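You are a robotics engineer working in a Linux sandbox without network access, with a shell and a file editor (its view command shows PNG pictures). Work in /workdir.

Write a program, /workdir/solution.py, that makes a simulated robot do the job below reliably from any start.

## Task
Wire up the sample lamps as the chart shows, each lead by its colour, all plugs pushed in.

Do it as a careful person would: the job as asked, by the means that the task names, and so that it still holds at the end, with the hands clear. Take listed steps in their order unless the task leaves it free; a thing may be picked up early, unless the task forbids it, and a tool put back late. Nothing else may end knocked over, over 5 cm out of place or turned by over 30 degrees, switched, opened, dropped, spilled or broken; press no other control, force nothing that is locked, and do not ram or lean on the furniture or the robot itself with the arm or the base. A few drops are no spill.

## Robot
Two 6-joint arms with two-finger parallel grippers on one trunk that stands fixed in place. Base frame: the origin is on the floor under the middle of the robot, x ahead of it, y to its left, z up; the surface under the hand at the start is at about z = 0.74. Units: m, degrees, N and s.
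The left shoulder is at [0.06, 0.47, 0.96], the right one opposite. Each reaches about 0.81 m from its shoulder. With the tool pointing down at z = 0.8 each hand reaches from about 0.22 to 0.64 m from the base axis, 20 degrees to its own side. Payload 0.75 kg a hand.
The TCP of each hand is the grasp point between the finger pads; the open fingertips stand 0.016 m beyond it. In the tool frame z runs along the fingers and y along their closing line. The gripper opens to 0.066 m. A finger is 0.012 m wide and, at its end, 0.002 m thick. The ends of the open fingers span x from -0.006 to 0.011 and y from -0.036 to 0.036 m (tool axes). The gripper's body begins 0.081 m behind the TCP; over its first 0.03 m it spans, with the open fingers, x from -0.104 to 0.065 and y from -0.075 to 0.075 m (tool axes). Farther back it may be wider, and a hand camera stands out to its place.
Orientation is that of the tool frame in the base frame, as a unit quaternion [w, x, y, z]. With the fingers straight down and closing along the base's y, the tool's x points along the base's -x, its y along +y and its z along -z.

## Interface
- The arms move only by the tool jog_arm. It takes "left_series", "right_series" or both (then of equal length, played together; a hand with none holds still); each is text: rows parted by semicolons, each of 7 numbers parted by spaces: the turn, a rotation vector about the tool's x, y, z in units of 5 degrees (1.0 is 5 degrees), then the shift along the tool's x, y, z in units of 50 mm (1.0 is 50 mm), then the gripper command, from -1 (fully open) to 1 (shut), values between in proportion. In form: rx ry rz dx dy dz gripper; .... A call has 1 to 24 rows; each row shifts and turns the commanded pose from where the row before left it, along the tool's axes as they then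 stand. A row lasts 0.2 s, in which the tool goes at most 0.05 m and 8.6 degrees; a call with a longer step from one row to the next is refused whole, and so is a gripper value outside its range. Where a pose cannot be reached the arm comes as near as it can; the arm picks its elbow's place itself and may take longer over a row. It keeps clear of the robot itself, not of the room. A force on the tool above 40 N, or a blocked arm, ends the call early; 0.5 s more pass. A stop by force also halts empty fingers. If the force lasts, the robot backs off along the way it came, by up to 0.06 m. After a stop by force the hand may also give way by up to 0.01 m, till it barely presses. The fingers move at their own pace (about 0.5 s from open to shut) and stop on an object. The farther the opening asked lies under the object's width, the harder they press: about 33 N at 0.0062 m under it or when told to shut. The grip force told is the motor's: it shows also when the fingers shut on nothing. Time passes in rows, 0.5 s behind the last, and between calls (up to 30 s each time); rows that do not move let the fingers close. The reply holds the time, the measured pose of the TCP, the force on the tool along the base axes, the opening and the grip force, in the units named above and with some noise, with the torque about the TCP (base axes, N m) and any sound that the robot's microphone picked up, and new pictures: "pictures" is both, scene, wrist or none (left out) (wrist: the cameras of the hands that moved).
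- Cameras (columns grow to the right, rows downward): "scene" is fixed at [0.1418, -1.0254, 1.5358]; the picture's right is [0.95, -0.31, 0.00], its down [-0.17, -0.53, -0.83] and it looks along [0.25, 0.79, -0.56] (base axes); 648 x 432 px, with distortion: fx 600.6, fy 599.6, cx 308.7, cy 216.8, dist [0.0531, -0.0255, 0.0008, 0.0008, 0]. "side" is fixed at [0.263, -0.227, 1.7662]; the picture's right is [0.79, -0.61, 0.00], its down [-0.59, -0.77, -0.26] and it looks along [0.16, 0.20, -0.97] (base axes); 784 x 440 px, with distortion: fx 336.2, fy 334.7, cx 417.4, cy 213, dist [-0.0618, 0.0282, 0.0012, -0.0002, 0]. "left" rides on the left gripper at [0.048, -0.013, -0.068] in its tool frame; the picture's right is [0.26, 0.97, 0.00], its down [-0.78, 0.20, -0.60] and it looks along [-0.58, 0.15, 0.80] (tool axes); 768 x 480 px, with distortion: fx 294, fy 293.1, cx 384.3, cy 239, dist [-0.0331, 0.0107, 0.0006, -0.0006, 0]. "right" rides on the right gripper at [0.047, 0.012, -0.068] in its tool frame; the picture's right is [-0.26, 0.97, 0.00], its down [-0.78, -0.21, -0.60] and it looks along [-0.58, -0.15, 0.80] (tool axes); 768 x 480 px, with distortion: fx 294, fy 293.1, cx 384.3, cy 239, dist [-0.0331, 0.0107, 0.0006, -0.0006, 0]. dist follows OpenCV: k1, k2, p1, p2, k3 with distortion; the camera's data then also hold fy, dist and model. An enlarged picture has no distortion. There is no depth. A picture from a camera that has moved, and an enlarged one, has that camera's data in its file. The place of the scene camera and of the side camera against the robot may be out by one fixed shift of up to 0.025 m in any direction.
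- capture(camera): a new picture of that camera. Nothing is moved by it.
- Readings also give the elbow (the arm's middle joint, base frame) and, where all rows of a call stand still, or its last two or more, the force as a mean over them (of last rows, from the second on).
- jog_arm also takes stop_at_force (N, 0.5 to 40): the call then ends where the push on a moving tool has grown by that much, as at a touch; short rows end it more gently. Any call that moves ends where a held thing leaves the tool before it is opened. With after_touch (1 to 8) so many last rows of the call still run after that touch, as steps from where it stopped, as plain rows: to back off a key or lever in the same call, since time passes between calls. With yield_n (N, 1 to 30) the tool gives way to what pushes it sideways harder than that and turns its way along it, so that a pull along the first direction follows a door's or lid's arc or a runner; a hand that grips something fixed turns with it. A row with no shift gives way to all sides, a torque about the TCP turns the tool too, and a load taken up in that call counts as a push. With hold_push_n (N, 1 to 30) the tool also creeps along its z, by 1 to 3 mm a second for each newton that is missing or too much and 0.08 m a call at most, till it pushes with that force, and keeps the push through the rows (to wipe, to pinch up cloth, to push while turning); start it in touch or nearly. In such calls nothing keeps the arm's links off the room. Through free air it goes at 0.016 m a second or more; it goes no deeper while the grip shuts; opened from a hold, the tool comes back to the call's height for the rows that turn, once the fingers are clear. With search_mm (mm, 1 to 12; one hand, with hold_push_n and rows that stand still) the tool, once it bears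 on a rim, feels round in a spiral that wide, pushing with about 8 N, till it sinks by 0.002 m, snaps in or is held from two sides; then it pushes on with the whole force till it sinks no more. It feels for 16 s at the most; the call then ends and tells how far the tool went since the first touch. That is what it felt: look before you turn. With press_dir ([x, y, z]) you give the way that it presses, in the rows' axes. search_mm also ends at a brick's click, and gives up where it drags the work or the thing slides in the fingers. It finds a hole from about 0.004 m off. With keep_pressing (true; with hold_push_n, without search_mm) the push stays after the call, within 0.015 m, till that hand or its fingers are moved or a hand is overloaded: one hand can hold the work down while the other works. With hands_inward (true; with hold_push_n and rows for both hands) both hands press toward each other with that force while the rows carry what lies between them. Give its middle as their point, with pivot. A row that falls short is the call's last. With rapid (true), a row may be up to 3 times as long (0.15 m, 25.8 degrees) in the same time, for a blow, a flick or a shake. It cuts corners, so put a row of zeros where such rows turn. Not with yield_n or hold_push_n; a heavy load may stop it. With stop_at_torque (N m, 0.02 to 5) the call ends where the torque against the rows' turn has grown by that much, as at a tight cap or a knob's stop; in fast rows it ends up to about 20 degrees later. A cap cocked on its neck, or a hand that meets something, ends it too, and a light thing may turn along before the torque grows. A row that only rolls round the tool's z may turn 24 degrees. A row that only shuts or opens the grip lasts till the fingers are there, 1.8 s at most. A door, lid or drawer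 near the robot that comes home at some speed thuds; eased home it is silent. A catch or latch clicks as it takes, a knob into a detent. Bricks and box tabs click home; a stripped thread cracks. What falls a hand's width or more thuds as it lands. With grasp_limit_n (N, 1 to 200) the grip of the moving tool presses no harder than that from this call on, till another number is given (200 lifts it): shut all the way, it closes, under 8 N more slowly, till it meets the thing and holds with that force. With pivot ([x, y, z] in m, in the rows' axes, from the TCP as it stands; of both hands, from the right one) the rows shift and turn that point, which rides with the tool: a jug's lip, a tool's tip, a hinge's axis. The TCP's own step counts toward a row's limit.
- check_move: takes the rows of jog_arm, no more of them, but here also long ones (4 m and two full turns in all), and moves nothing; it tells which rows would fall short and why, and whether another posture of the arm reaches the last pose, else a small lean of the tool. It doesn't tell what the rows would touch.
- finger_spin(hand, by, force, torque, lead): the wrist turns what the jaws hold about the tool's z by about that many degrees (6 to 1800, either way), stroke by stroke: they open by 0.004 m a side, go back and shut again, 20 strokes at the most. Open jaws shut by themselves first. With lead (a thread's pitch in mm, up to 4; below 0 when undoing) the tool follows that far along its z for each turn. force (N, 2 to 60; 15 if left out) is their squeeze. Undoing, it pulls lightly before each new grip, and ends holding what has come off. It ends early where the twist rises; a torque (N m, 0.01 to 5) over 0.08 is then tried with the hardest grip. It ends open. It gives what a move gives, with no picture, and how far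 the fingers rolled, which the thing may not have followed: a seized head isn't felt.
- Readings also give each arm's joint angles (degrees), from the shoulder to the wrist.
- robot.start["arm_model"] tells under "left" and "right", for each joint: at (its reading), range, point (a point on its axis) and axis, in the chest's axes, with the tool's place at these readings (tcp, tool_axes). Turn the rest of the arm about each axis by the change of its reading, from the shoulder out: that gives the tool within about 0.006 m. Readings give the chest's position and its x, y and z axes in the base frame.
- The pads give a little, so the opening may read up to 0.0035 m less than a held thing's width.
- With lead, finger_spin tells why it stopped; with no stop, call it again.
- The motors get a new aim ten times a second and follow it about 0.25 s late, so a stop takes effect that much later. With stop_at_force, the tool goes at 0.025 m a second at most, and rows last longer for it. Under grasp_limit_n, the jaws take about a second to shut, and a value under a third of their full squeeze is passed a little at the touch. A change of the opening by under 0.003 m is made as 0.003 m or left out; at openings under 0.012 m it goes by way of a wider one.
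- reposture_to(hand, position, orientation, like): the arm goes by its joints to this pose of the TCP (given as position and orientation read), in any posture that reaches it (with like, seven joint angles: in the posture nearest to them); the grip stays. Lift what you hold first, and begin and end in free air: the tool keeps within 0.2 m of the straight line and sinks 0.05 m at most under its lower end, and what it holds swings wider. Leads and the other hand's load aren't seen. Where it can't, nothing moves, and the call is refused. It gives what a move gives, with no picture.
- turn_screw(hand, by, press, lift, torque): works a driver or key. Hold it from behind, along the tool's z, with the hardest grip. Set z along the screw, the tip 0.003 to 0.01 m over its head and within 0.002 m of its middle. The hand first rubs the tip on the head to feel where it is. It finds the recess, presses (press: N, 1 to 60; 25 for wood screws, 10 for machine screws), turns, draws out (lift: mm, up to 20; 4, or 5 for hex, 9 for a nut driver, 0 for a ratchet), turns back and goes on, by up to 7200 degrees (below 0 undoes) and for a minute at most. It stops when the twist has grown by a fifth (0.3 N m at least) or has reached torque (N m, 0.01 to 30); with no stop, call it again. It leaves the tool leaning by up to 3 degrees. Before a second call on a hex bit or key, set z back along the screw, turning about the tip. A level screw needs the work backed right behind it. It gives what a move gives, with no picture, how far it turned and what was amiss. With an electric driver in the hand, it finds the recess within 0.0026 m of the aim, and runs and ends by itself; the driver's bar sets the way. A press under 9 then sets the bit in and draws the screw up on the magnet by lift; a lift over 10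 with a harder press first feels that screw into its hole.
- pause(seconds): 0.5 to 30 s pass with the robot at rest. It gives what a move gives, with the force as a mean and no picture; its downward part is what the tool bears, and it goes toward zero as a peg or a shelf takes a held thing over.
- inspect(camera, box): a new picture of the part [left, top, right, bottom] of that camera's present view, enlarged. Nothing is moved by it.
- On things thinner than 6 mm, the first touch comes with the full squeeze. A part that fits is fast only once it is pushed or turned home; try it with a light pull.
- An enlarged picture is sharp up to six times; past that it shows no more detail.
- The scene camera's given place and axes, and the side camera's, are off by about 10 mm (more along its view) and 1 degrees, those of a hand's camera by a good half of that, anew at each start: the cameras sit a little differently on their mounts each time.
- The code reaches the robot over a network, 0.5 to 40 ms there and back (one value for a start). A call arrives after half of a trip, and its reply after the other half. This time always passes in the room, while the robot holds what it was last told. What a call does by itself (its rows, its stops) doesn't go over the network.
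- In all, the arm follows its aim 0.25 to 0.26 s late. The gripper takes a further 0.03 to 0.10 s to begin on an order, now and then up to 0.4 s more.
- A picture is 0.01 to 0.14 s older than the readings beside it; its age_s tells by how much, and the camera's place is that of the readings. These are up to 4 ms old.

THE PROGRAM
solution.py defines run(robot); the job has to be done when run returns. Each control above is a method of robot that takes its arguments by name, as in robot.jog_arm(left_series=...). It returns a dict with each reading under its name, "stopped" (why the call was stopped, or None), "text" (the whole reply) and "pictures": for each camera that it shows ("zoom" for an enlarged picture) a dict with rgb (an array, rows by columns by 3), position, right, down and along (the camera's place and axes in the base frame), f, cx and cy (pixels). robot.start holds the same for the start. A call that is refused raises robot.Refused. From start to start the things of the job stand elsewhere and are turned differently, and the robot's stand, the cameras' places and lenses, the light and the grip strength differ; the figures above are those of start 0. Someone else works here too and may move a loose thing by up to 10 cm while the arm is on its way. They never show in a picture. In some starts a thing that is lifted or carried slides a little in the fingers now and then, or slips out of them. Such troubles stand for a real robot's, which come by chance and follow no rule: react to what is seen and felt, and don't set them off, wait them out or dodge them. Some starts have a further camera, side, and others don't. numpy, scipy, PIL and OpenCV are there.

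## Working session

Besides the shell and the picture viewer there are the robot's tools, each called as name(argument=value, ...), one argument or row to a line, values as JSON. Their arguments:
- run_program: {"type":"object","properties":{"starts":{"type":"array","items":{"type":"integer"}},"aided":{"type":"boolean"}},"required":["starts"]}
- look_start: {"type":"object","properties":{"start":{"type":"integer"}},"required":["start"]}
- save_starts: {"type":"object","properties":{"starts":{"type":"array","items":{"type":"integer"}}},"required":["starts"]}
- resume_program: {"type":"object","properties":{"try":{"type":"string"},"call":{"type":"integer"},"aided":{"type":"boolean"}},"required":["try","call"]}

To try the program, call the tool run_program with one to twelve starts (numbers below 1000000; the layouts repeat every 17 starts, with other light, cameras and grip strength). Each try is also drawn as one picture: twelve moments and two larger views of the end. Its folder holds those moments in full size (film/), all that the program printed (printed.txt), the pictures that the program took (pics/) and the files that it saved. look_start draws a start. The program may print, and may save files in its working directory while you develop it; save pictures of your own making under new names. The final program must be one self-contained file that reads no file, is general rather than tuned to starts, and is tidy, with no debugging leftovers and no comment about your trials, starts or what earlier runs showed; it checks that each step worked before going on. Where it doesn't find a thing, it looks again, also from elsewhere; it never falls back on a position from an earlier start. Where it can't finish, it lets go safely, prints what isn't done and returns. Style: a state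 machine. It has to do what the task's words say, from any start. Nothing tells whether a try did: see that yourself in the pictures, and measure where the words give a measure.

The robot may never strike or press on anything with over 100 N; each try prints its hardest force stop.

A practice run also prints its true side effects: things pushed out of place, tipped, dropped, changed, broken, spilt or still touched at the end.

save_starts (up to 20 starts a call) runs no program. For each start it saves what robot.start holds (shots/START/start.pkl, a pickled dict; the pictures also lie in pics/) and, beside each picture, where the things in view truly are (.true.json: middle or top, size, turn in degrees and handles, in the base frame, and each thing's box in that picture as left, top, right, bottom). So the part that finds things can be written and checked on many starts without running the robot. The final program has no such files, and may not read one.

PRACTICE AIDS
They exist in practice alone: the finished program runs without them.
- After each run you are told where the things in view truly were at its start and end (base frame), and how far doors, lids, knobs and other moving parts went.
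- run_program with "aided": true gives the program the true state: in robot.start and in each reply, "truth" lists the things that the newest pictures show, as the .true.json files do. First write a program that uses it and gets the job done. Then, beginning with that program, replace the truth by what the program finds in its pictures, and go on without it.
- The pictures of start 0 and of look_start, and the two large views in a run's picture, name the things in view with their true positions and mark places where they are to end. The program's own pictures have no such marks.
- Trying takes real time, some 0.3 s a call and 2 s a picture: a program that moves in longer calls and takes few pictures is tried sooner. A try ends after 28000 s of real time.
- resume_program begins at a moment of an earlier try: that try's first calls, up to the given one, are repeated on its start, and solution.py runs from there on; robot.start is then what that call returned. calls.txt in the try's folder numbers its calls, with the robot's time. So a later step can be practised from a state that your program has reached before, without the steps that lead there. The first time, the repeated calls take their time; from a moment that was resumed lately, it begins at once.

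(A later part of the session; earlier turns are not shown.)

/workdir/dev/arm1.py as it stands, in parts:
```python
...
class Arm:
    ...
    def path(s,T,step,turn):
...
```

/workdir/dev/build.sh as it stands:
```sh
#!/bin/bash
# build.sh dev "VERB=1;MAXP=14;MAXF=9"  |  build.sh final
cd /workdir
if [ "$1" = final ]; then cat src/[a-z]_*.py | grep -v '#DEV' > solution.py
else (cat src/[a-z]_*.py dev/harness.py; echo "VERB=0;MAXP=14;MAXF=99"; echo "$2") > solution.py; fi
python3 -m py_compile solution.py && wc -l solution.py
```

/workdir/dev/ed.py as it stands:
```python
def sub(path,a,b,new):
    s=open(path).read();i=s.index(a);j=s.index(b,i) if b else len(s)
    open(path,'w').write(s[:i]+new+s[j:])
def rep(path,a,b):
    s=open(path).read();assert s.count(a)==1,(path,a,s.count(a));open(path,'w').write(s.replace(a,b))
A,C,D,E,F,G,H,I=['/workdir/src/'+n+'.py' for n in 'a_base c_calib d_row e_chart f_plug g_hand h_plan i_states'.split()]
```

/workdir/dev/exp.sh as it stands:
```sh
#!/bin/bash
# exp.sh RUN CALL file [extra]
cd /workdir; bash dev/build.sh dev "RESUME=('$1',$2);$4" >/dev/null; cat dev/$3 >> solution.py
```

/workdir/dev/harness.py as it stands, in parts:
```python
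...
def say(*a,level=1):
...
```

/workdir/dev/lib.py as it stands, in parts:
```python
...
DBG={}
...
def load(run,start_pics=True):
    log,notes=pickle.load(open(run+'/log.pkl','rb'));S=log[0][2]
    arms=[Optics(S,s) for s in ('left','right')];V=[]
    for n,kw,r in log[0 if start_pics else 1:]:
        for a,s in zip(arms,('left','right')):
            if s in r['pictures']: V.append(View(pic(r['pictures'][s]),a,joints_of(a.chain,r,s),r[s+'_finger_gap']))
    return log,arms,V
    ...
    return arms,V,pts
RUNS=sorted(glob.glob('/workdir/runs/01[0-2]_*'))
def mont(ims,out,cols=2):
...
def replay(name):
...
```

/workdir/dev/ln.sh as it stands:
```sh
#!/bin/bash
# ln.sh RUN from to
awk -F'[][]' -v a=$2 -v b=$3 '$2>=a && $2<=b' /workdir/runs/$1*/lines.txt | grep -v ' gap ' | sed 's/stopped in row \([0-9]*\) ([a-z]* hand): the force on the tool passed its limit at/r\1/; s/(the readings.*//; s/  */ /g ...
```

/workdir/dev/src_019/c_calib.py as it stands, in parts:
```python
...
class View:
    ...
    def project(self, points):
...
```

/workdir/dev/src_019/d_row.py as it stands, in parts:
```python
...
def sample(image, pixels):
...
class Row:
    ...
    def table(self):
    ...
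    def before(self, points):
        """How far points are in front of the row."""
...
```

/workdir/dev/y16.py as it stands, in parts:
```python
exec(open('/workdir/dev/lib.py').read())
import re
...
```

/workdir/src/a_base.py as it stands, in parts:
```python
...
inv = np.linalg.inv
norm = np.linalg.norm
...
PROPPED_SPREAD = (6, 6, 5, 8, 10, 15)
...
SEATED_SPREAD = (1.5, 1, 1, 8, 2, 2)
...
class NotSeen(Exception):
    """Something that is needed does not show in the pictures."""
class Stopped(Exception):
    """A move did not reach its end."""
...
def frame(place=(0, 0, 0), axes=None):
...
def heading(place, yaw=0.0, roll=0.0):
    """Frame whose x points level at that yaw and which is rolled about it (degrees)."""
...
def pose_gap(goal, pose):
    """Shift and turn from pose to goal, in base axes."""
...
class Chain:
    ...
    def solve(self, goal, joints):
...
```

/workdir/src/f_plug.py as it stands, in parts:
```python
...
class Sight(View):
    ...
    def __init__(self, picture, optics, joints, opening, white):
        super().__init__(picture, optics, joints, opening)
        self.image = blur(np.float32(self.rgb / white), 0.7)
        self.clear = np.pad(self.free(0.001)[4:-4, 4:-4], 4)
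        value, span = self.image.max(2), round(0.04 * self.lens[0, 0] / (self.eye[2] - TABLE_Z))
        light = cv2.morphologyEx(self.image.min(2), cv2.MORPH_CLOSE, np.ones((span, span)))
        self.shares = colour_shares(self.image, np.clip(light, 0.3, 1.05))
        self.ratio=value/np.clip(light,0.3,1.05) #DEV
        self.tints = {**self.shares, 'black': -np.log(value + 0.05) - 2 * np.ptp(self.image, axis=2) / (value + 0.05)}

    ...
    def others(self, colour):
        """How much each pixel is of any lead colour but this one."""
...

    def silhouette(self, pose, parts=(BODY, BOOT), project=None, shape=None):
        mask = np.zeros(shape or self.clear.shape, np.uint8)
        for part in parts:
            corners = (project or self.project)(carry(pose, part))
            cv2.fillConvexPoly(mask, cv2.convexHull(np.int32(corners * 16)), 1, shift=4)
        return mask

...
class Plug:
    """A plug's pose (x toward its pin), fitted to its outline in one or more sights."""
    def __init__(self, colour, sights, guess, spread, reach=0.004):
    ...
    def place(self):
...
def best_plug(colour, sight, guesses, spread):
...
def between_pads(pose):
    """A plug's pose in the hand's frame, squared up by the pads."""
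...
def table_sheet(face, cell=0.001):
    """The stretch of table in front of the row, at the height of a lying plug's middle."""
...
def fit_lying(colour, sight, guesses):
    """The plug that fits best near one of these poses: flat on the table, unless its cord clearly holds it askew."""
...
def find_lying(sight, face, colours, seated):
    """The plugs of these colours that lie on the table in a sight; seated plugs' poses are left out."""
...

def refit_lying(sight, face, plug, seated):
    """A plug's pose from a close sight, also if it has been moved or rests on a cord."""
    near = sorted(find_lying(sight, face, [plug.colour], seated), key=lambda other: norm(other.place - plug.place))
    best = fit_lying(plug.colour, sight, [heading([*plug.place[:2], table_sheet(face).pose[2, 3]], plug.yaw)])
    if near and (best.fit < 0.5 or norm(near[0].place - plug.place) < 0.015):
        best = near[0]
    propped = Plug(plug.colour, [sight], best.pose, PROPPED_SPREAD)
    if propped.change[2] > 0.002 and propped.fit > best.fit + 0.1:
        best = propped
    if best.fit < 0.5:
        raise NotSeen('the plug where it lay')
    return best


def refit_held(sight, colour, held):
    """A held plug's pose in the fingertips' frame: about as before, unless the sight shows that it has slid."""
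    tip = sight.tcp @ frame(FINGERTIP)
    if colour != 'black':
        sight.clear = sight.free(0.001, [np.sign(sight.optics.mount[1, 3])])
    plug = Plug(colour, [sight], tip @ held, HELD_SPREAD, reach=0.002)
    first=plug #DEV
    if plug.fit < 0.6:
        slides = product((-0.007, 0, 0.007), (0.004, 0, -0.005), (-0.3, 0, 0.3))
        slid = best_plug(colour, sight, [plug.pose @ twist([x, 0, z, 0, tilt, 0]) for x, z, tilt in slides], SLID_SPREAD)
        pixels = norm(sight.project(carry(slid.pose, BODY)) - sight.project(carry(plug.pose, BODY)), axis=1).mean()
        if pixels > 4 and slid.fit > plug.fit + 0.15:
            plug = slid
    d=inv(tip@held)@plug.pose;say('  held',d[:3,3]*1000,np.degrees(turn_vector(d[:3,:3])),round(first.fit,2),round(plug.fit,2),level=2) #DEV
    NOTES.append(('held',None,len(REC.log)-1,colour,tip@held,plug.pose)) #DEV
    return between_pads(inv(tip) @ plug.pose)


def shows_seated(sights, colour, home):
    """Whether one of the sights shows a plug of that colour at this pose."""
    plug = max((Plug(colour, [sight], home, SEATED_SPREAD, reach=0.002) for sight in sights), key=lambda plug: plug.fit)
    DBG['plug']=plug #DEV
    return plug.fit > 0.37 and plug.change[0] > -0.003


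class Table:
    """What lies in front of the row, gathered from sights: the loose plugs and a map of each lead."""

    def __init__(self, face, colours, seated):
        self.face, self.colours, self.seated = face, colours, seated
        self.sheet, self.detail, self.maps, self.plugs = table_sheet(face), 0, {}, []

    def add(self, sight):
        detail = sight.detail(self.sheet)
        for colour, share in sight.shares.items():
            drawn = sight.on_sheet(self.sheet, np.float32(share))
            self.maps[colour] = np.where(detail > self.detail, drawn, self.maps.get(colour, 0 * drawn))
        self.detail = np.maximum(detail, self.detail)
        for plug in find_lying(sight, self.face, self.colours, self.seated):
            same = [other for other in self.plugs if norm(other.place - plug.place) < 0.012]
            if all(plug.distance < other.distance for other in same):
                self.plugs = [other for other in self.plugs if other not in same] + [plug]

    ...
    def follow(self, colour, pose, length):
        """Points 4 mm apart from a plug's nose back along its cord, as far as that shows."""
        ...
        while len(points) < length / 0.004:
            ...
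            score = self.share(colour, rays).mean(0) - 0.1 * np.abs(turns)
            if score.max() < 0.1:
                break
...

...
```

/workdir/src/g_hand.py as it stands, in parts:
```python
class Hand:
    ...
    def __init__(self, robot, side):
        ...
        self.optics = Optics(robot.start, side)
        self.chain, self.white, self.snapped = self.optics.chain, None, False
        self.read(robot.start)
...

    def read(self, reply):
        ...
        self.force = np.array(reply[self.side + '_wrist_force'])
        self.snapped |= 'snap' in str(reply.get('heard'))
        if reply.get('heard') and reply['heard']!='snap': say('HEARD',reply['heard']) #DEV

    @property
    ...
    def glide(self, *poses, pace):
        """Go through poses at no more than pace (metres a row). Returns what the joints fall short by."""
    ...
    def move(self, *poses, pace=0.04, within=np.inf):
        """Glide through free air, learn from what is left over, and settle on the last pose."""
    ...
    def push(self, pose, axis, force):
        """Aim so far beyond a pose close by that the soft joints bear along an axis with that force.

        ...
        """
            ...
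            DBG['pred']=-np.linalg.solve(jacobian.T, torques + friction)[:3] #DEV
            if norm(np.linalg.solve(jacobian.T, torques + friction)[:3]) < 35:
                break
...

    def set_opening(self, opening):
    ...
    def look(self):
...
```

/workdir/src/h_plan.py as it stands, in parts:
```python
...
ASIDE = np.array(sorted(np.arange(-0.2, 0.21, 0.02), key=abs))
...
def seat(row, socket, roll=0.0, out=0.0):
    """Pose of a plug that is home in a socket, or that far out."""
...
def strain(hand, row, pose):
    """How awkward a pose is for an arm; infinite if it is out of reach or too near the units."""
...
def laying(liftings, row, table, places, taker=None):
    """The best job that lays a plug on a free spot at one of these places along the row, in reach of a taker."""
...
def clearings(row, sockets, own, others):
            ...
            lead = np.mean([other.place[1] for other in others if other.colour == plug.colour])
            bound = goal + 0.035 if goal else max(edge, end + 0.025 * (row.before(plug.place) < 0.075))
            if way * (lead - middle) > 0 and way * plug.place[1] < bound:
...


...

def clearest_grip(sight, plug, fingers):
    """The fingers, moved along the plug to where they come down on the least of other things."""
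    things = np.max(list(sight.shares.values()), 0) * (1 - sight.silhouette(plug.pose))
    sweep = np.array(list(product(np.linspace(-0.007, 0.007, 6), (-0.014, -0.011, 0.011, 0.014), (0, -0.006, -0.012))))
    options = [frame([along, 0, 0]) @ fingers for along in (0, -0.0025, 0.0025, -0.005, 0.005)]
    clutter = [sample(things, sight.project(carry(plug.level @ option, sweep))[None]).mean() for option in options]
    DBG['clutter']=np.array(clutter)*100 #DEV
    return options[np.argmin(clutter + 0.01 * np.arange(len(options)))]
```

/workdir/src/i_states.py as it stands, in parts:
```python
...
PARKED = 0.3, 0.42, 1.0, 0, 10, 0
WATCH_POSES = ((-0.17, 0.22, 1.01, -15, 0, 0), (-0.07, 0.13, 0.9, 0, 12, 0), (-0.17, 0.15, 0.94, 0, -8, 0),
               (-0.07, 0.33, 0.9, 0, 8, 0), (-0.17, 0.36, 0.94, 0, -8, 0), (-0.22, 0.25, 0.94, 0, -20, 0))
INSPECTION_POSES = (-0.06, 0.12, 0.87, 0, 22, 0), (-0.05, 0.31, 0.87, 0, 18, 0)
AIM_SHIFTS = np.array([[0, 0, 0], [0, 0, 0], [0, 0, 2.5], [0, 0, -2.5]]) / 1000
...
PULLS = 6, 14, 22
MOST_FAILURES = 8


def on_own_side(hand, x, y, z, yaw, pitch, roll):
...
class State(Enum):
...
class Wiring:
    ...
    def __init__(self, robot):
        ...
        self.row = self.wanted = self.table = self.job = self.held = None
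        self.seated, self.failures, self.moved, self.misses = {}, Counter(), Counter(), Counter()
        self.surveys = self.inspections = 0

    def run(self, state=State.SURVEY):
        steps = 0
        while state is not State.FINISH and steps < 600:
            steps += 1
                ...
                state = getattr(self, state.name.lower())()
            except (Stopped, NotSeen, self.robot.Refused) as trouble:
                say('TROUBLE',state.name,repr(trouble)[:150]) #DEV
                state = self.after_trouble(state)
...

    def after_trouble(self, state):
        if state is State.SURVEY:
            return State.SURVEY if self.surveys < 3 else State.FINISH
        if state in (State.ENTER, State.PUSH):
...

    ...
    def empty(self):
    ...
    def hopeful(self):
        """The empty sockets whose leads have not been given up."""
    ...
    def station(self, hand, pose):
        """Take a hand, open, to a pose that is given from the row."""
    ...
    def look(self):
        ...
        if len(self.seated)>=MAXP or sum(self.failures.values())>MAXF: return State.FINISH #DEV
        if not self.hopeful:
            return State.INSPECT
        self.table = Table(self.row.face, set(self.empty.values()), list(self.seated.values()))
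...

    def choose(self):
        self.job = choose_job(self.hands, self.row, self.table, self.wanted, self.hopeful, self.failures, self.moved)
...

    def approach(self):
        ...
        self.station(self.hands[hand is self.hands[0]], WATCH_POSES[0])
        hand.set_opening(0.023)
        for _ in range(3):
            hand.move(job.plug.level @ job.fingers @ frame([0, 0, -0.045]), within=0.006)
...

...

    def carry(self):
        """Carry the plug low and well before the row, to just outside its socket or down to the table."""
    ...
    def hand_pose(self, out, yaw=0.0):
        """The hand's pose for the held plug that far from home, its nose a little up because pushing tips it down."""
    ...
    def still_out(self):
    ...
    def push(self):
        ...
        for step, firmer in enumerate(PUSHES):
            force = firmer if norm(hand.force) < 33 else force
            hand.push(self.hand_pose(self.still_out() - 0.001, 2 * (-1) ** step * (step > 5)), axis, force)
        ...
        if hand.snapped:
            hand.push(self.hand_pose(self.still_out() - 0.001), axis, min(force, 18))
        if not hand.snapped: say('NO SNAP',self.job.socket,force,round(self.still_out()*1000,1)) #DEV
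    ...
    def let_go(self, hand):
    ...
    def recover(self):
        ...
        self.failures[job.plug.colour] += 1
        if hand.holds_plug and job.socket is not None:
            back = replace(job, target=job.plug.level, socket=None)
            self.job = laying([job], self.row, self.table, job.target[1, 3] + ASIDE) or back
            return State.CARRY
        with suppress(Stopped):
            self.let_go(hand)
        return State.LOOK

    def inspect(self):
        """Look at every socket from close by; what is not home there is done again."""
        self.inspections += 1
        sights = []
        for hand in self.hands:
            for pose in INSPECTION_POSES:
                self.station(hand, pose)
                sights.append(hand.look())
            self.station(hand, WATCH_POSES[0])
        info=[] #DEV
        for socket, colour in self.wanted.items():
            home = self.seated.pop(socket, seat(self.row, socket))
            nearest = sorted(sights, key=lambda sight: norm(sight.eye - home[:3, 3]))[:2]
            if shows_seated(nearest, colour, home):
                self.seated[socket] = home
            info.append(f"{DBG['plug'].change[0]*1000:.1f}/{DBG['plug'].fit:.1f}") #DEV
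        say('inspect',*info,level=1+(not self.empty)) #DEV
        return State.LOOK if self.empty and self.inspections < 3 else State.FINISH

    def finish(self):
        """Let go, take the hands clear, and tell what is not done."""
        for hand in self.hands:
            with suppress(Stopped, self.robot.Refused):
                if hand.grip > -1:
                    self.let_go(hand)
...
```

View /workdir/v/m1.png

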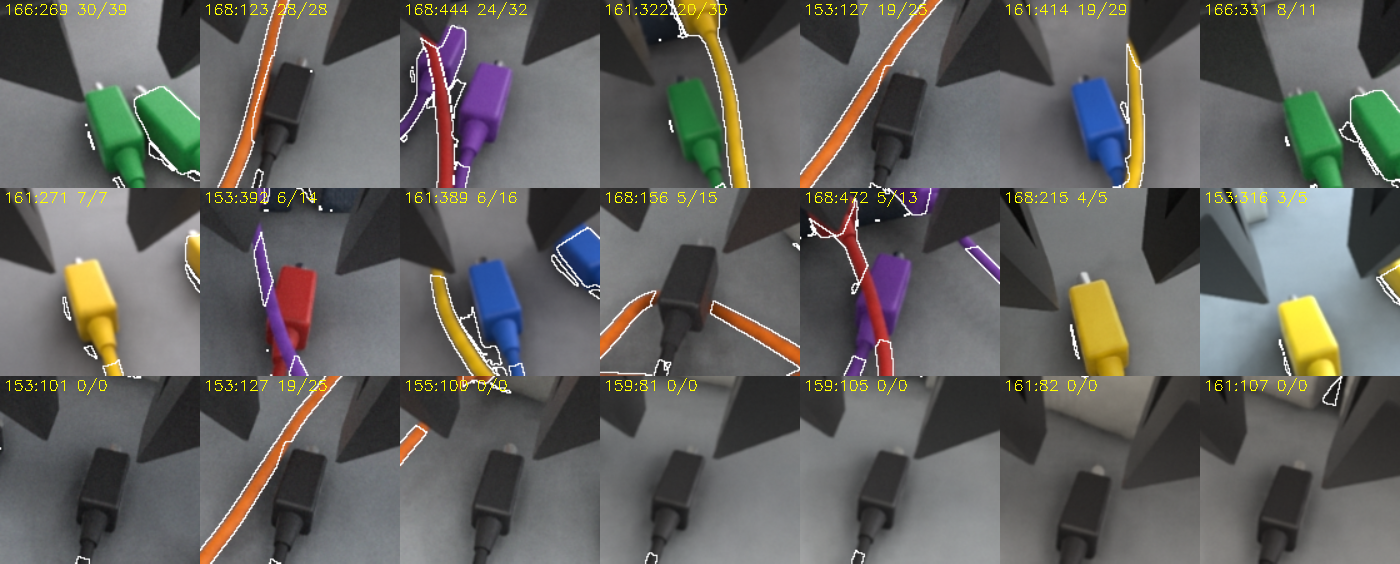

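```bash
cd /workdir && rm -rf dev/src_031 && cp -r src dev/src_031 && python3 - <<'EOF'
exec(open('/workdir/dev/ed.py').read())
rep(F,"\n        self.ratio=value/np.clip(light,0.3,1.05) #DEV","")
rep(F,'''    def silhouette(self''','''    def things(self, distance):
        """How much each pixel is of any lead at about that distance; of black only the cords, to leave shadows out."""
        value, span = self.image.max(2), round(0.007 * self.lens[0, 0] / distance)
        narrow = value < 0.62 * cv2.morphologyEx(value, cv2.MORPH_CLOSE, np.ones((span, span)))
        return np.maximum(self.others('black'), self.shares['black'] * narrow) * self.clear

    def silhouette(self''')
rep(F,"if score.max() < 0.1:","if score.max() < 0.1 and len(points) > 7:")
sub(F,"def refit_lying","def refit_held",'''def refit_lying(sight, face, plug, seated):
    """A plug's pose from a close sight, also if it has been moved or does not lie flat."""
    near = sorted(find_lying(sight, face, [plug.colour], seated), key=lambda other: norm(other.place - plug.place))
    best = fit_lying(plug.colour, sight, [heading([*plug.place[:2], table_sheet(face).pose[2, 3]], plug.yaw)])
    if near and (best.fit < 0.5 or norm(near[0].place - plug.place) < 0.015):
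        best = near[0]
    propped = best_plug(plug.colour, sight, (best.pose, plug.pose), PROPPED_SPREAD)
    if propped.place[2] > best.place[2] + 0.002 and propped.fit > best.fit + 0.1 * (plug.distance > 0.2):
        best = propped
    if best.fit < 0.5:
        raise NotSeen('the plug where it lay')
    return best


''')
sub(F,"def shows_seated","class Table",'''def find_in_socket(sights, colour, home):
    """The plug of that colour that one of the sights shows at this pose or a little way out, if any."""
    guesses = home, home @ frame([-0.006, 0, 0])
    fits = [Plug(colour, [sight], guess, SEATED_SPREAD, reach=0.002) for guess in guesses for sight in sights]
    plug = max(fits, key=lambda plug: plug.fit - 20 * norm(plug.place - home[:3, 3]))
    DBG['plug']=plug #DEV
    return plug if plug.fit > 0.37 else None


''')
rep(G,"self.chain, self.white, self.snapped = self.optics.chain, None, False","self.chain, self.white, self.snapped, self.popped = self.optics.chain, None, False, False")
rep(G,"        self.snapped |= 'snap' in str(reply.get('heard'))\n","        self.snapped |= 'snap' in str(reply.get('heard'))\n        self.popped |= 'pop' in str(reply.get('heard'))\n")
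rep(G,"if norm(np.linalg.solve(jacobian.T, torques + friction)[:3]) < 35:","if max(norm(np.linalg.solve(jacobian.T, torques + friction)[:3]), (norm(self.force) + 5) * elbow) < 35:")
rep(H,"max(edge, end + 0.025 * (row.before(plug.place) < 0.075))","max(edge, end + 0.023)")
sub(H,"def clearest_grip",None,'''def clearest_grip(sight, plug, fingers):
    """The fingers, moved along the plug to where they come down on the least of other things, and how much that is."""
    things = sight.things(plug.distance) * (1 - sight.silhouette(plug.pose @ np.diag([1.1, 1.15, 1.15, 1])))
    sides = np.outer((1, -1), (0.009, 0.011, 0.013)).ravel()
    sweep = np.array(list(product(np.linspace(-0.007, 0.007, 6), sides, (0, -0.005, -0.01))))
    options = [frame([along, 0, 0]) @ fingers for along in (0, -0.0025, 0.0025, -0.005, 0.005)]
    clutter = [sample(things, sight.project(carry(plug.level @ option, sweep))[None]).mean() for option in options]
    DBG['clutter']=np.array(clutter)*100 #DEV
    best = np.argmin(clutter + 0.02 * np.arange(len(options)))
    return options[best], clutter[best]
''')
sub(I,"WATCH_POSES = ","INSPECTION_POSES",'''WATCH_POSES = ((-0.12, 0.21, 1.06, -22, -10, -15), (-0.16, 0.25, 0.94, -10, -33, -14), (-0.11, 0.39, 0.94, 0, -15, 0),
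               (-0.15, 0.15, 0.92, 0, -27, -24), (-0.08, 0.26, 0.9, 0, 0, 0), (-0.08, 0.14, 0.9, 0, 0, 0))
''')
rep(I,"MOST_FAILURES = 8\n","MOST_FAILURES = 8\nOPENING, BOOT_OPENING = 0.023, 0.016\n")
rep(I,'''        self.seated, self.failures, self.moved, self.misses = {}, Counter(), Counter(), Counter()
        self.surveys = self.inspections = 0
''','''        self.seated, self.hanging = {}, []
        self.failures, self.fumbles, self.moved, self.misses = Counter(), Counter(), Counter(), Counter()
        self.surveys = self.searches = self.troubles = 0
''')
rep(I,"while state is not State.FINISH and steps < 600:","while state is not State.FINISH and steps < 600 and self.troubles < 50:")
rep(I,'''            except (Stopped, NotSeen, self.robot.Refused) as trouble:
''','''            except (Stopped, NotSeen, ValueError, cv2.error, self.robot.Refused) as trouble:
                if isinstance(trouble,(ValueError,cv2.error)): import traceback;say('BUG',traceback.format_exc()[-600:],level=0) #DEV
''')
rep(I,"    def after_trouble(self, state):\n","    def after_trouble(self, state):\n        self.troubles += 1\n")
sub(I,"        if not self.hopeful:\n","    def choose(self)",'''        if not self.hopeful or any(hand.popped for hand in self.hands):
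            return State.INSPECT
        self.table = Table(self.row.face, set(self.empty.values()), list(self.seated.values()), self.hanging)
        begun, self.hanging = {self.wanted[socket] for socket in self.seated}, []
        for pose in WATCH_POSES:
            for hand in self.hands:
                self.station(hand, pose)
            for hand in self.hands:
                self.table.add(hand.look())
            missing = set(Counter(self.hopeful.values()) - Counter(plug.colour for plug in self.table.plugs))
            if not (missing if pose is WATCH_POSES[0] else missing & begun) and self.choose():
                return State.APPROACH
        self.failures.update(dict.fromkeys(missing & begun, 3))
        say('MISSING',missing) #DEV
        if self.choose():
            return State.APPROACH
        self.searches += 1
        return State.INSPECT

''')
rep(F,'''    def __init__(self, face, colours, seated):
        self.face, self.colours, self.seated = face, colours, seated
        self.sheet, self.detail, self.maps, self.plugs = table_sheet(face), 0, {}, []
''','''    def __init__(self, face, colours, seated, hanging):
        self.face, self.colours, self.in_sockets = face, colours, [*seated, *(plug.pose for plug in hanging)]
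        self.sheet, self.detail, self.maps, self.plugs = table_sheet(face), 0, {}, hanging
''')
rep(F,"find_lying(sight, self.face, self.colours, self.seated)","find_lying(sight, self.face, self.colours, self.in_sockets)")
rep(I,"list(self.seated.values()), self.hanging)","self.seated.values(), self.hanging)")
sub(I,"        hand.set_opening(0.023)\n        for _ in range(3):","    def carry(self)",'''        hand.set_opening(OPENING)
        for allowed in 0.012, 0.012, 0.03:
            hand.move(job.plug.level @ job.fingers @ frame([0, 0, -0.045]), within=0.006)
            sight = hand.look()
            plug = refit_lying(sight, self.row.face, job.plug, self.seated.values())
            moved = norm(pose_gap(plug.level, job.plug.level) * [1, 1, 1, 0.04, 0.04, 0.04])
            self.table.plugs[self.table.plugs.index(job.plug)], job.plug = plug, plug
            say('  hover',round(moved*1000,1),plug.place*1000,np.degrees([np.arcsin(plug.pose[2,0]),np.arctan2(plug.pose[2,1],plug.pose[2,2])]),round(plug.fit,2),level=2) #DEV
            if strain(hand, self.row, plug.level @ job.fingers) > 12:
                say('REPLAN') #DEV
                self.failures[plug.colour] += 1
                self.station(hand, WATCH_POSES[0])
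                return State.APPROACH if self.choose() else State.LOOK
            if moved < allowed:
                self.choose_grip(sight)
                return State.GRASP
        raise NotSeen('the plug lying still')

    def choose_grip(self, sight):
        """A plug that is hemmed in, or was missed, is first laid elsewhere: taken by its top, or else by its boot."""
        job, colour = self.job, self.job.plug.colour
        job.fingers, clutter = clearest_grip(sight, job.plug, job.fingers)
        hindrance = self.fumbles[colour] + (clutter > 0.12 and self.moved[colour] < 6)
        if hindrance: say('HINDERED',colour,hindrance,round(clutter,2)) #DEV
        if hindrance % 2:
            job.fingers[2, 3] += 0.004
        elif hindrance:
            job.fingers[0, 3] = -0.021
            job.hand.set_opening(BOOT_OPENING)
        if hindrance and job.socket is not None:
            self.lay_aside()

    def lay_aside(self):
        """Change the job to laying its plug on a free spot near the socket, or else back where it lay."""
        back = replace(self.job, target=self.job.plug.level, socket=None)
        self.job = laying([self.job], self.row, self.table, self.job.target[1, 3] + ASIDE) or back

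    def grasp(self):
        """Shut the fingers on the plug, and draw it from under any cord."""
        job, hand = self.job, self.job.hand
        goal = job.plug.level @ job.fingers
        self.fumbles[job.plug.colour] += 1
        hand.move(goal @ frame([0, 0, -0.015]), pace=0.015, within=0.002)
        hand.glide(goal, pace=0.005)
        gap=pose_gap(goal,hand.pose)[:3]*1000 #DEV
        if norm(pose_gap(goal, hand.pose)[:3]) > 0.005:
            raise Stopped('the fingers rest on something')
        hand.set_opening(0)
        say('  grip',hand.opening,gap,DBG['clutter'],level=2) #DEV
        if not (hand.holds_plug or job.socket is None and 0.003 < hand.opening < 0.013):
            raise NotSeen('the plug alone between the fingers')
        self.held, self.fumbles[job.plug.colour] = between_pads(inv(hand.pose) @ job.plug.level), 0
        x, y, _ = -0.035 * job.plug.pose[:3, 0]
        hand.glide(frame([min(x, 0), y, 0.005]) @ hand.pose, pace=0.012)
        return State.CARRY

''')
rep(I,"force = firmer if norm(hand.force) < 33 else force","force = firmer if norm(hand.force) < 35 or step < 3 else force")
rep(I,"axis, min(force, 18))","axis, min(force, 11))")
rep(I,"            hand.set_opening(0.023)\n        hand.glide","            hand.set_opening(OPENING)\n        hand.glide")
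sub(I,"        if hand.holds_plug and job.socket is not None:\n","    def inspect(self)",'''        if hand.holds_plug and job.socket is not None:
            self.lay_aside()
            return State.CARRY
        at_socket = self.row.before(hand.pose[:3, 3]) < 0.03
        with suppress(Stopped):
            self.let_go(hand)
        return State.INSPECT if at_socket else State.LOOK

''')
sub(I,"    def inspect(self)","    def finish(self)",'''    def inspect(self):
        """Look at every socket from close by; what is not home there is done again."""
        sights = []
        for hand in self.hands:
            self.station(hand, WATCH_POSES[0])
        for hand in self.hands:
            for pose in INSPECTION_POSES:
                self.station(hand, pose)
                sights.append(hand.look())
            self.station(hand, WATCH_POSES[0])
            hand.popped = False
        info=[] #DEV
        for socket, colour in self.wanted.items():
            home = self.seated.pop(socket, seat(self.row, socket))
            plug = find_in_socket(sorted(sights, key=lambda sight: norm(sight.eye - home[:3, 3]))[:2], colour, home)
            if plug and (inv(home) @ plug.pose)[0, 3] > -0.003:
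                self.seated[socket] = home
            elif plug:
                self.hanging.append(plug)
            info.append(f"{(inv(home)@DBG['plug'].pose)[0,3]*1000:.1f}/{DBG['plug'].fit:.1f}") #DEV
        say('inspect',*info,level=1+(not self.empty)) #DEV
        return State.LOOK if self.hopeful and self.searches < 3 else State.FINISH

''')
EOF
cat > dev/y17.py <<'EOF'
# find_in_socket on recorded inspections
exec(open('/workdir/dev/lib.py').read())
for d in sorted(glob.glob('/workdir/runs/'+sys.argv[1]+'_*')):
    log,notes,row,wanted,sight,lines=replay(os.path.basename(d))
    for l in [l for l in lines if 'inspect' in l][:1]:
        i=int(l[1:l.index(']')]);S=[sight(k) for k in [k for k in range(i+1) if log[k][2]['pictures']][-4:]];o=[]
        for so,c in wanted.items():
            home=seat(row,so);find_in_socket(sorted(S,key=lambda s:norm(s.eye-home[:3,3]))[:2],c,home);p=DBG['plug'];o.append(f"{(inv(home)@p.pose)[0,3]*1000:.1f}/{p.fit:.1f}")
        print(d[-3:],*o)
        print('   ',l.split('inspect')[1])
EOF
python3 dev/y17.py 031
```

```text
153 -0.1/0.9 -1.1/1.0 -0.8/1.0 -0.6/1.0 -0.5/0.7 -0.8/1.0 -1.0/1.0 -0.6/1.0 -0.8/1.0 -0.3/1.0 0.2/1.0 0.8/1.0 1.0/0.9 0.8/0.9
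     -0.1/0.9 -1.6/1.0 -0.8/1.0 -0.9/1.0 -0.5/0.7 -0.8/1.0 -1.1/1.0 -0.7/1.0 -0.9/1.0 -0.3/1.0 0.2/1.0 0.8/1.0 1.0/0.9 0.8/0.9
161 -0.5/0.9 -1.4/1.0 -0.5/1.0 -0.1/1.0 0.5/0.7 -0.2/1.0 -0.7/1.0 -0.5/1.0 -1.1/1.0 -0.2/1.0 -1.5/1.0 0.6/1.0 0.2/1.0 0.7/1.0
     -0.5/0.9 -0.6/1.0 -0.5/1.0 -0.1/1.0 0.5/0.7 -0.2/1.0 -0.7/1.0 -1.1/1.0 -1.2/1.0 -0.2/1.0 -1.5/1.0 0.6/1.0 0.2/1.0 0.7/1.0
166 -0.0/1.0 -0.7/1.0 -0.7/1.0 0.0/0.0 -0.8/0.7 -0.3/1.0 0.0/0.0 -0.3/0.9 -0.7/1.0 0.1/1.0 -0.2/1.0 0.2/0.9 0.4/0.9 0.4/0.9
     -0.0/1.0 -0.7/1.0 -0.7/1.0 0.0/0.0 -0.8/0.8 -0.1/1.0 0.0/0.0 0.0/1.0 -0.4/1.0 0.1/1.0 -0.2/1.0 0.2/0.9 0.4/0.9 0.4/0.9
168 -0.4/1.0 -0.4/1.0 -0.0/0.0 0.3/1.0 0.2/0.7 0.6/1.0 0.1/1.0 -0.2/1.0 -0.2/1.0 -0.4/1.0 0.2/1.0 0.1/1.0 -0.4/1.0 0.1/1.0
     -0.4/1.0 -0.4/1.0 0.0/0.0 0.3/1.0 0.2/0.7 0.6/1.0 0.1/1.0 -0.2/1.0 -1.4/1.0 -0.1/1.0 0.2/1.0 0.1/1.0 -0.4/1.0 0.1/1.0
```

```bash
cd /workdir && python3 -c "
import pickle;print(list(pickle.load(open('runs/031_start168/snaps.pkl','rb')))[:4])"; cat > dev/x3.py <<'EOF'
def EXPERIMENT(w):
    w.hanging=[];w.fumbles=Counter();w.searches=w.troubles=0
    for h in w.hands: h.popped=False
    def go(state,until):
        while True:
            say('--',state.name,level=3)
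            try: state=getattr(w,state.name.lower())()
            except (Stopped,NotSeen) as t: say('TROUBLE',state.name,repr(t)[:100]);state=w.after_trouble(state)
            if state in until: return state
    w.inspect();say('seated',list(w.seated),len(w.hanging))
    for f in (1,2):
        s=w.look();w.fumbles[w.job.plug.colour]=f;go(s,[State.LOOK])
    s=go(State.LOOK,[State.PUSH]);h=w.job.hand
    h.push(w.hand_pose(w.still_out()-0.001),w.job.target[:3,0],8);h.push(h.pose,w.job.target[:3,0],0);h.set_opening(0.023)
    s=go(State.RECOVER,[State.LOOK]);say('seated',list(w.seated),len(w.hanging))
    go(s,[State.LOOK]);w.inspect();w.finish()
EOF
bash dev/exp.sh 031_start168 46 x3.py "VERB=2"
```

```text
[0, 46, 50, 53]
```

resume_program(
  try="031_start168",
  call=46,
)

```text
start 168: the program ran to its end; ended at 327 s after 120 calls; force stops 0; side effects: none; picture: runs/032_start168/film.png
truly, at the start (base frame, m): red lead middle [0.274, 0.097, 0.742]; red plug middle [0.362, 0.163, 0.747], turned -67.0 degrees; red plug middle [0.383, 0.115, 0.747], turned -67.0 degrees; orange lead middle [0.361, 0.368, 0.742]; orange plug middle [0.467, 0.396, 0.747], turned -89.0 degrees; orange plug middle [0.468, 0.344, 0.747], turned -89.0 degrees; blue lead middle [0.285, -0.024, 0.742]; blue plug middle [0.394, -0.01, 0.747], turned -96.0 degrees; blue plug middle [0.388, -0.062, 0.747], turned -96.0 degrees; green lead middle [0.353, -0.127, 0.742]; green plug middle [0.461, -0.103, 0.747], turned -91.0 degrees; green plug middle [0.459, -0.156, 0.747], turned -92.0 degrees; yellow lead middle [0.33, -0.197, 0.744]; yellow plug middle [0.435, -0.229, 0.747], turned -121.0 degrees; yellow plug middle [0.409, -0.274, 0.747], turned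 -123.0 degrees; purple lead middle [0.357, 0.101, 0.744]
truly, at the end (base frame, m): red lead middle [0.274, 0.097, 0.742]; red plug middle [0.362, 0.163, 0.747], turned -67.0 degrees; red plug middle [0.383, 0.115, 0.747], turned -67.0 degrees; orange lead middle [0.333, 0.474, 0.742]; orange plug middle [0.438, 0.525, 0.747], turned -73.0 degrees; orange plug middle [0.439, 0.454, 0.747], turned -88.0 degrees; blue lead middle [0.285, -0.024, 0.742]; blue plug middle [0.394, -0.01, 0.747], turned -96.0 degrees; blue plug middle [0.388, -0.062, 0.747], turned -96.0 degrees; green lead middle [0.353, -0.127, 0.742]; green plug middle [0.461, -0.103, 0.747], turned -91.0 degrees; green plug middle [0.459, -0.156, 0.747], turned -92.0 degrees; yellow lead middle [0.33, -0.197, 0.744]; yellow plug middle [0.435, -0.229, 0.747], turned -121.0 degrees; yellow plug middle [0.409, -0.274, 0.747], turned -123.0 degrees; purple lead middle [0.357, 0.101, 0.744]
. ] [-0.5 -1.9] 0.98
[77] HINDERED orange 2 0.0
[81]   grip 0.0059 [ 0.7 -0.6 -0.3] [0.  0.  0.1 0.  0. ]
[83] TROUBLE CARRY Stopped('stopped in row 3 (left hand): the held thing left the tool; the commanded pose is now the m
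[89] look 14/14 left orange [431.1 357.3 747.1] -23 -> None [429.4 455.1] 1.3
[89]   leads bla17/1 gre18/2 ora18.5/2 blu20/4 pur21/5 yel27/11 red31/11P
[92]   hover 1.3 [431.1 358.4 747. ] [-0.6 -1.5] 0.98
[95]   grip 0.0128 [-0.7 -0.1  0.5] [0. 0. 0. 0. 0.]
[103] look 14/14 left black [380.4 246.2 747. ] -2 -> 4 [488.2 206.9] 0.0
[103]   leads bla16/0 gre18/2 ora18.5/2 blu20/4 pur20/4 yel26/10 red30/10P
[106]   hover 1.8 [382.1 246.2 746.5] [-1.3  1.9] 0.85
[109]   grip 0.013 [ 0.1 -0.6 -0.6] [0. 0. 0. 0. 0.]
[113]   held [0.4 0.1 0.2] [ 0.   0.7 -0.3] 0.64 0.64
[115]   push enter F [-6.1  0.2 -0.7] [-0.3 -1.9  0.1] [-11.2   7.8   4.1] None False
[130] inspect -1.8/0.1 0.0/0.0 -0.0/0.0 -0.0/0.0 -4.4/0.7 -0.0/0.0 -0.0/0.0 -0.0/0.0 0.0/0.0 -0.0/0.0 -0.0/0.0 0.0/0.0 -0.0/0.0 -0.0/0.0
[130] seated [] 1
[132] look 14/14 left black [483.8 207.5 769.6] 1 -> 4 [488.2 206.9] 0.0
[132]   leads bla16.5/0 ora17.5/1 gre18/2 blu20/4 pur20/4 yel27/11 red30/10P
[135]   hover 4.6 [486.6 209.  766.9] [-0.1  1.7] 0.72
[138]   grip 0.013 [ 0.1 -0.1  0.7] [0. 0. 0. 0. 0.]
[142]   held [0.1 0.7 0.6] [ 0.1  0.5 -0.8] 0.58 0.58
[145]   push enter F [-5.2 -0.1 -0.5] [-0.2 -1.9  0.1] [-8.5  7.1  2.4] [0. 0. 0.] False
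[146]   push 8 F [-4.   0.8 -1.3] [ 0.3 -1.8 -0.1] [-15.5   4.7   1.7] [-22.5  10.2   6.1] False
[147]   push 14 F [-0.8  1.4 -1.6] [ 0.4 -2.  -0.7] [-19.3   6.8  -3. ] [-28.5  10.1   6.1] False
[148]   push 18 F [ 1.5  1.4 -1.7] [ 0.6 -2.2 -0.5] [-25.    7.3  -1.7] [-32.6  10.1   6.1] False
[149]   push 22 E [ 3.9  1.2 -1.9] [ 0.3 -2.6 -0.7] [-27.5   5.8  -0.5] [-23.6   0.1   8.5] True
[164] inspect -1.8/0.1 0.0/0.0 -0.0/0.0 -0.0/0.0 0.3/0.8 -0.0/0.0 -0.0/0.0 -0.0/0.0 0.0/0.0 -0.0/0.0 -0.0/0.0 0.0/0.0 -0.0/0.0 -0.0/0.0
Not done: black plug in socket 1 from the left, orange plug in socket 2 from the left, orange plug in socket 3 from the left, red plug in socket 4 from the left, purple plug in socket 6 from the left, red plug in socket 7 from the left, purple plug in socket 8 from the left, yellow plug in socket 9 from the left, blue plug in socket 10 from the left, yellow plug in socket 11 from the left, blue plug in socket 12 from the left, green plug in socket 13 from the left, green plug in socket 14 from the left
calls 167 time 326.8 cpu 20
```

```bash
cd /workdir && bash dev/ln.sh 032_start168 46 83; bash dev/build.sh dev "VERB=0;MAXP=99;MAXF=14"
```

```text
[58] inspect -1.6/0.1 0.0/0.0 -0.0/0.0 -0.0/0.0 -2.5/0.1 -0.0/0.0 -0.0/0.0 -0.0/0.0 0.0/0.0 -0.0/0.0 -0.0/0.0 0.0/0.0 -0
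[58] seated [] 0
[60] look 14/14 left orange [457.8 396.7 747.1] 2 -> None [428.8 525.1] 1.0
[60] leads bla18/2 gre18/2 ora18/2 blu20/4 pur22/6 yel28/12 red32/12P
[60] -- APPROACH
[63] hover 1.0 [457.8 397.6 746.9] [-0.8 -1.6] 1.0
[63] HINDERED orange 1 0.0
[63] -- GRASP
[66] grip 0.013 [-1.6 0.5 -0.1] [0. 0. 0. 0. 0.]
[67] -- CARRY
[69] -- RELEASE
[74] look 14/14 left orange [460.1 347.2 747.1] -22 -> None [429.4 455.1] 1.2
[74] leads bla17/1 gre18/2 ora18/2 blu20/4 pur21/5 yel27/11 red31/11P
[74] -- APPROACH
[77] hover 0.9 [460.6 347.9 747. ] [-0.5 -1.9] 0.98
[77] HINDERED orange 2 0.0
[78] -- GRASP
[81] grip 0.0059 [0.7 -0.6 -0.3] [0. 0. 0.1 0. 0. ]
[82] -- CARRY
[83] TROUBLE CARRY Stopped('stopped in row 3 (left hand): the held thing left the tool; the commanded pose is now the m
[83] -- RECOVER
1512 solution.py
```

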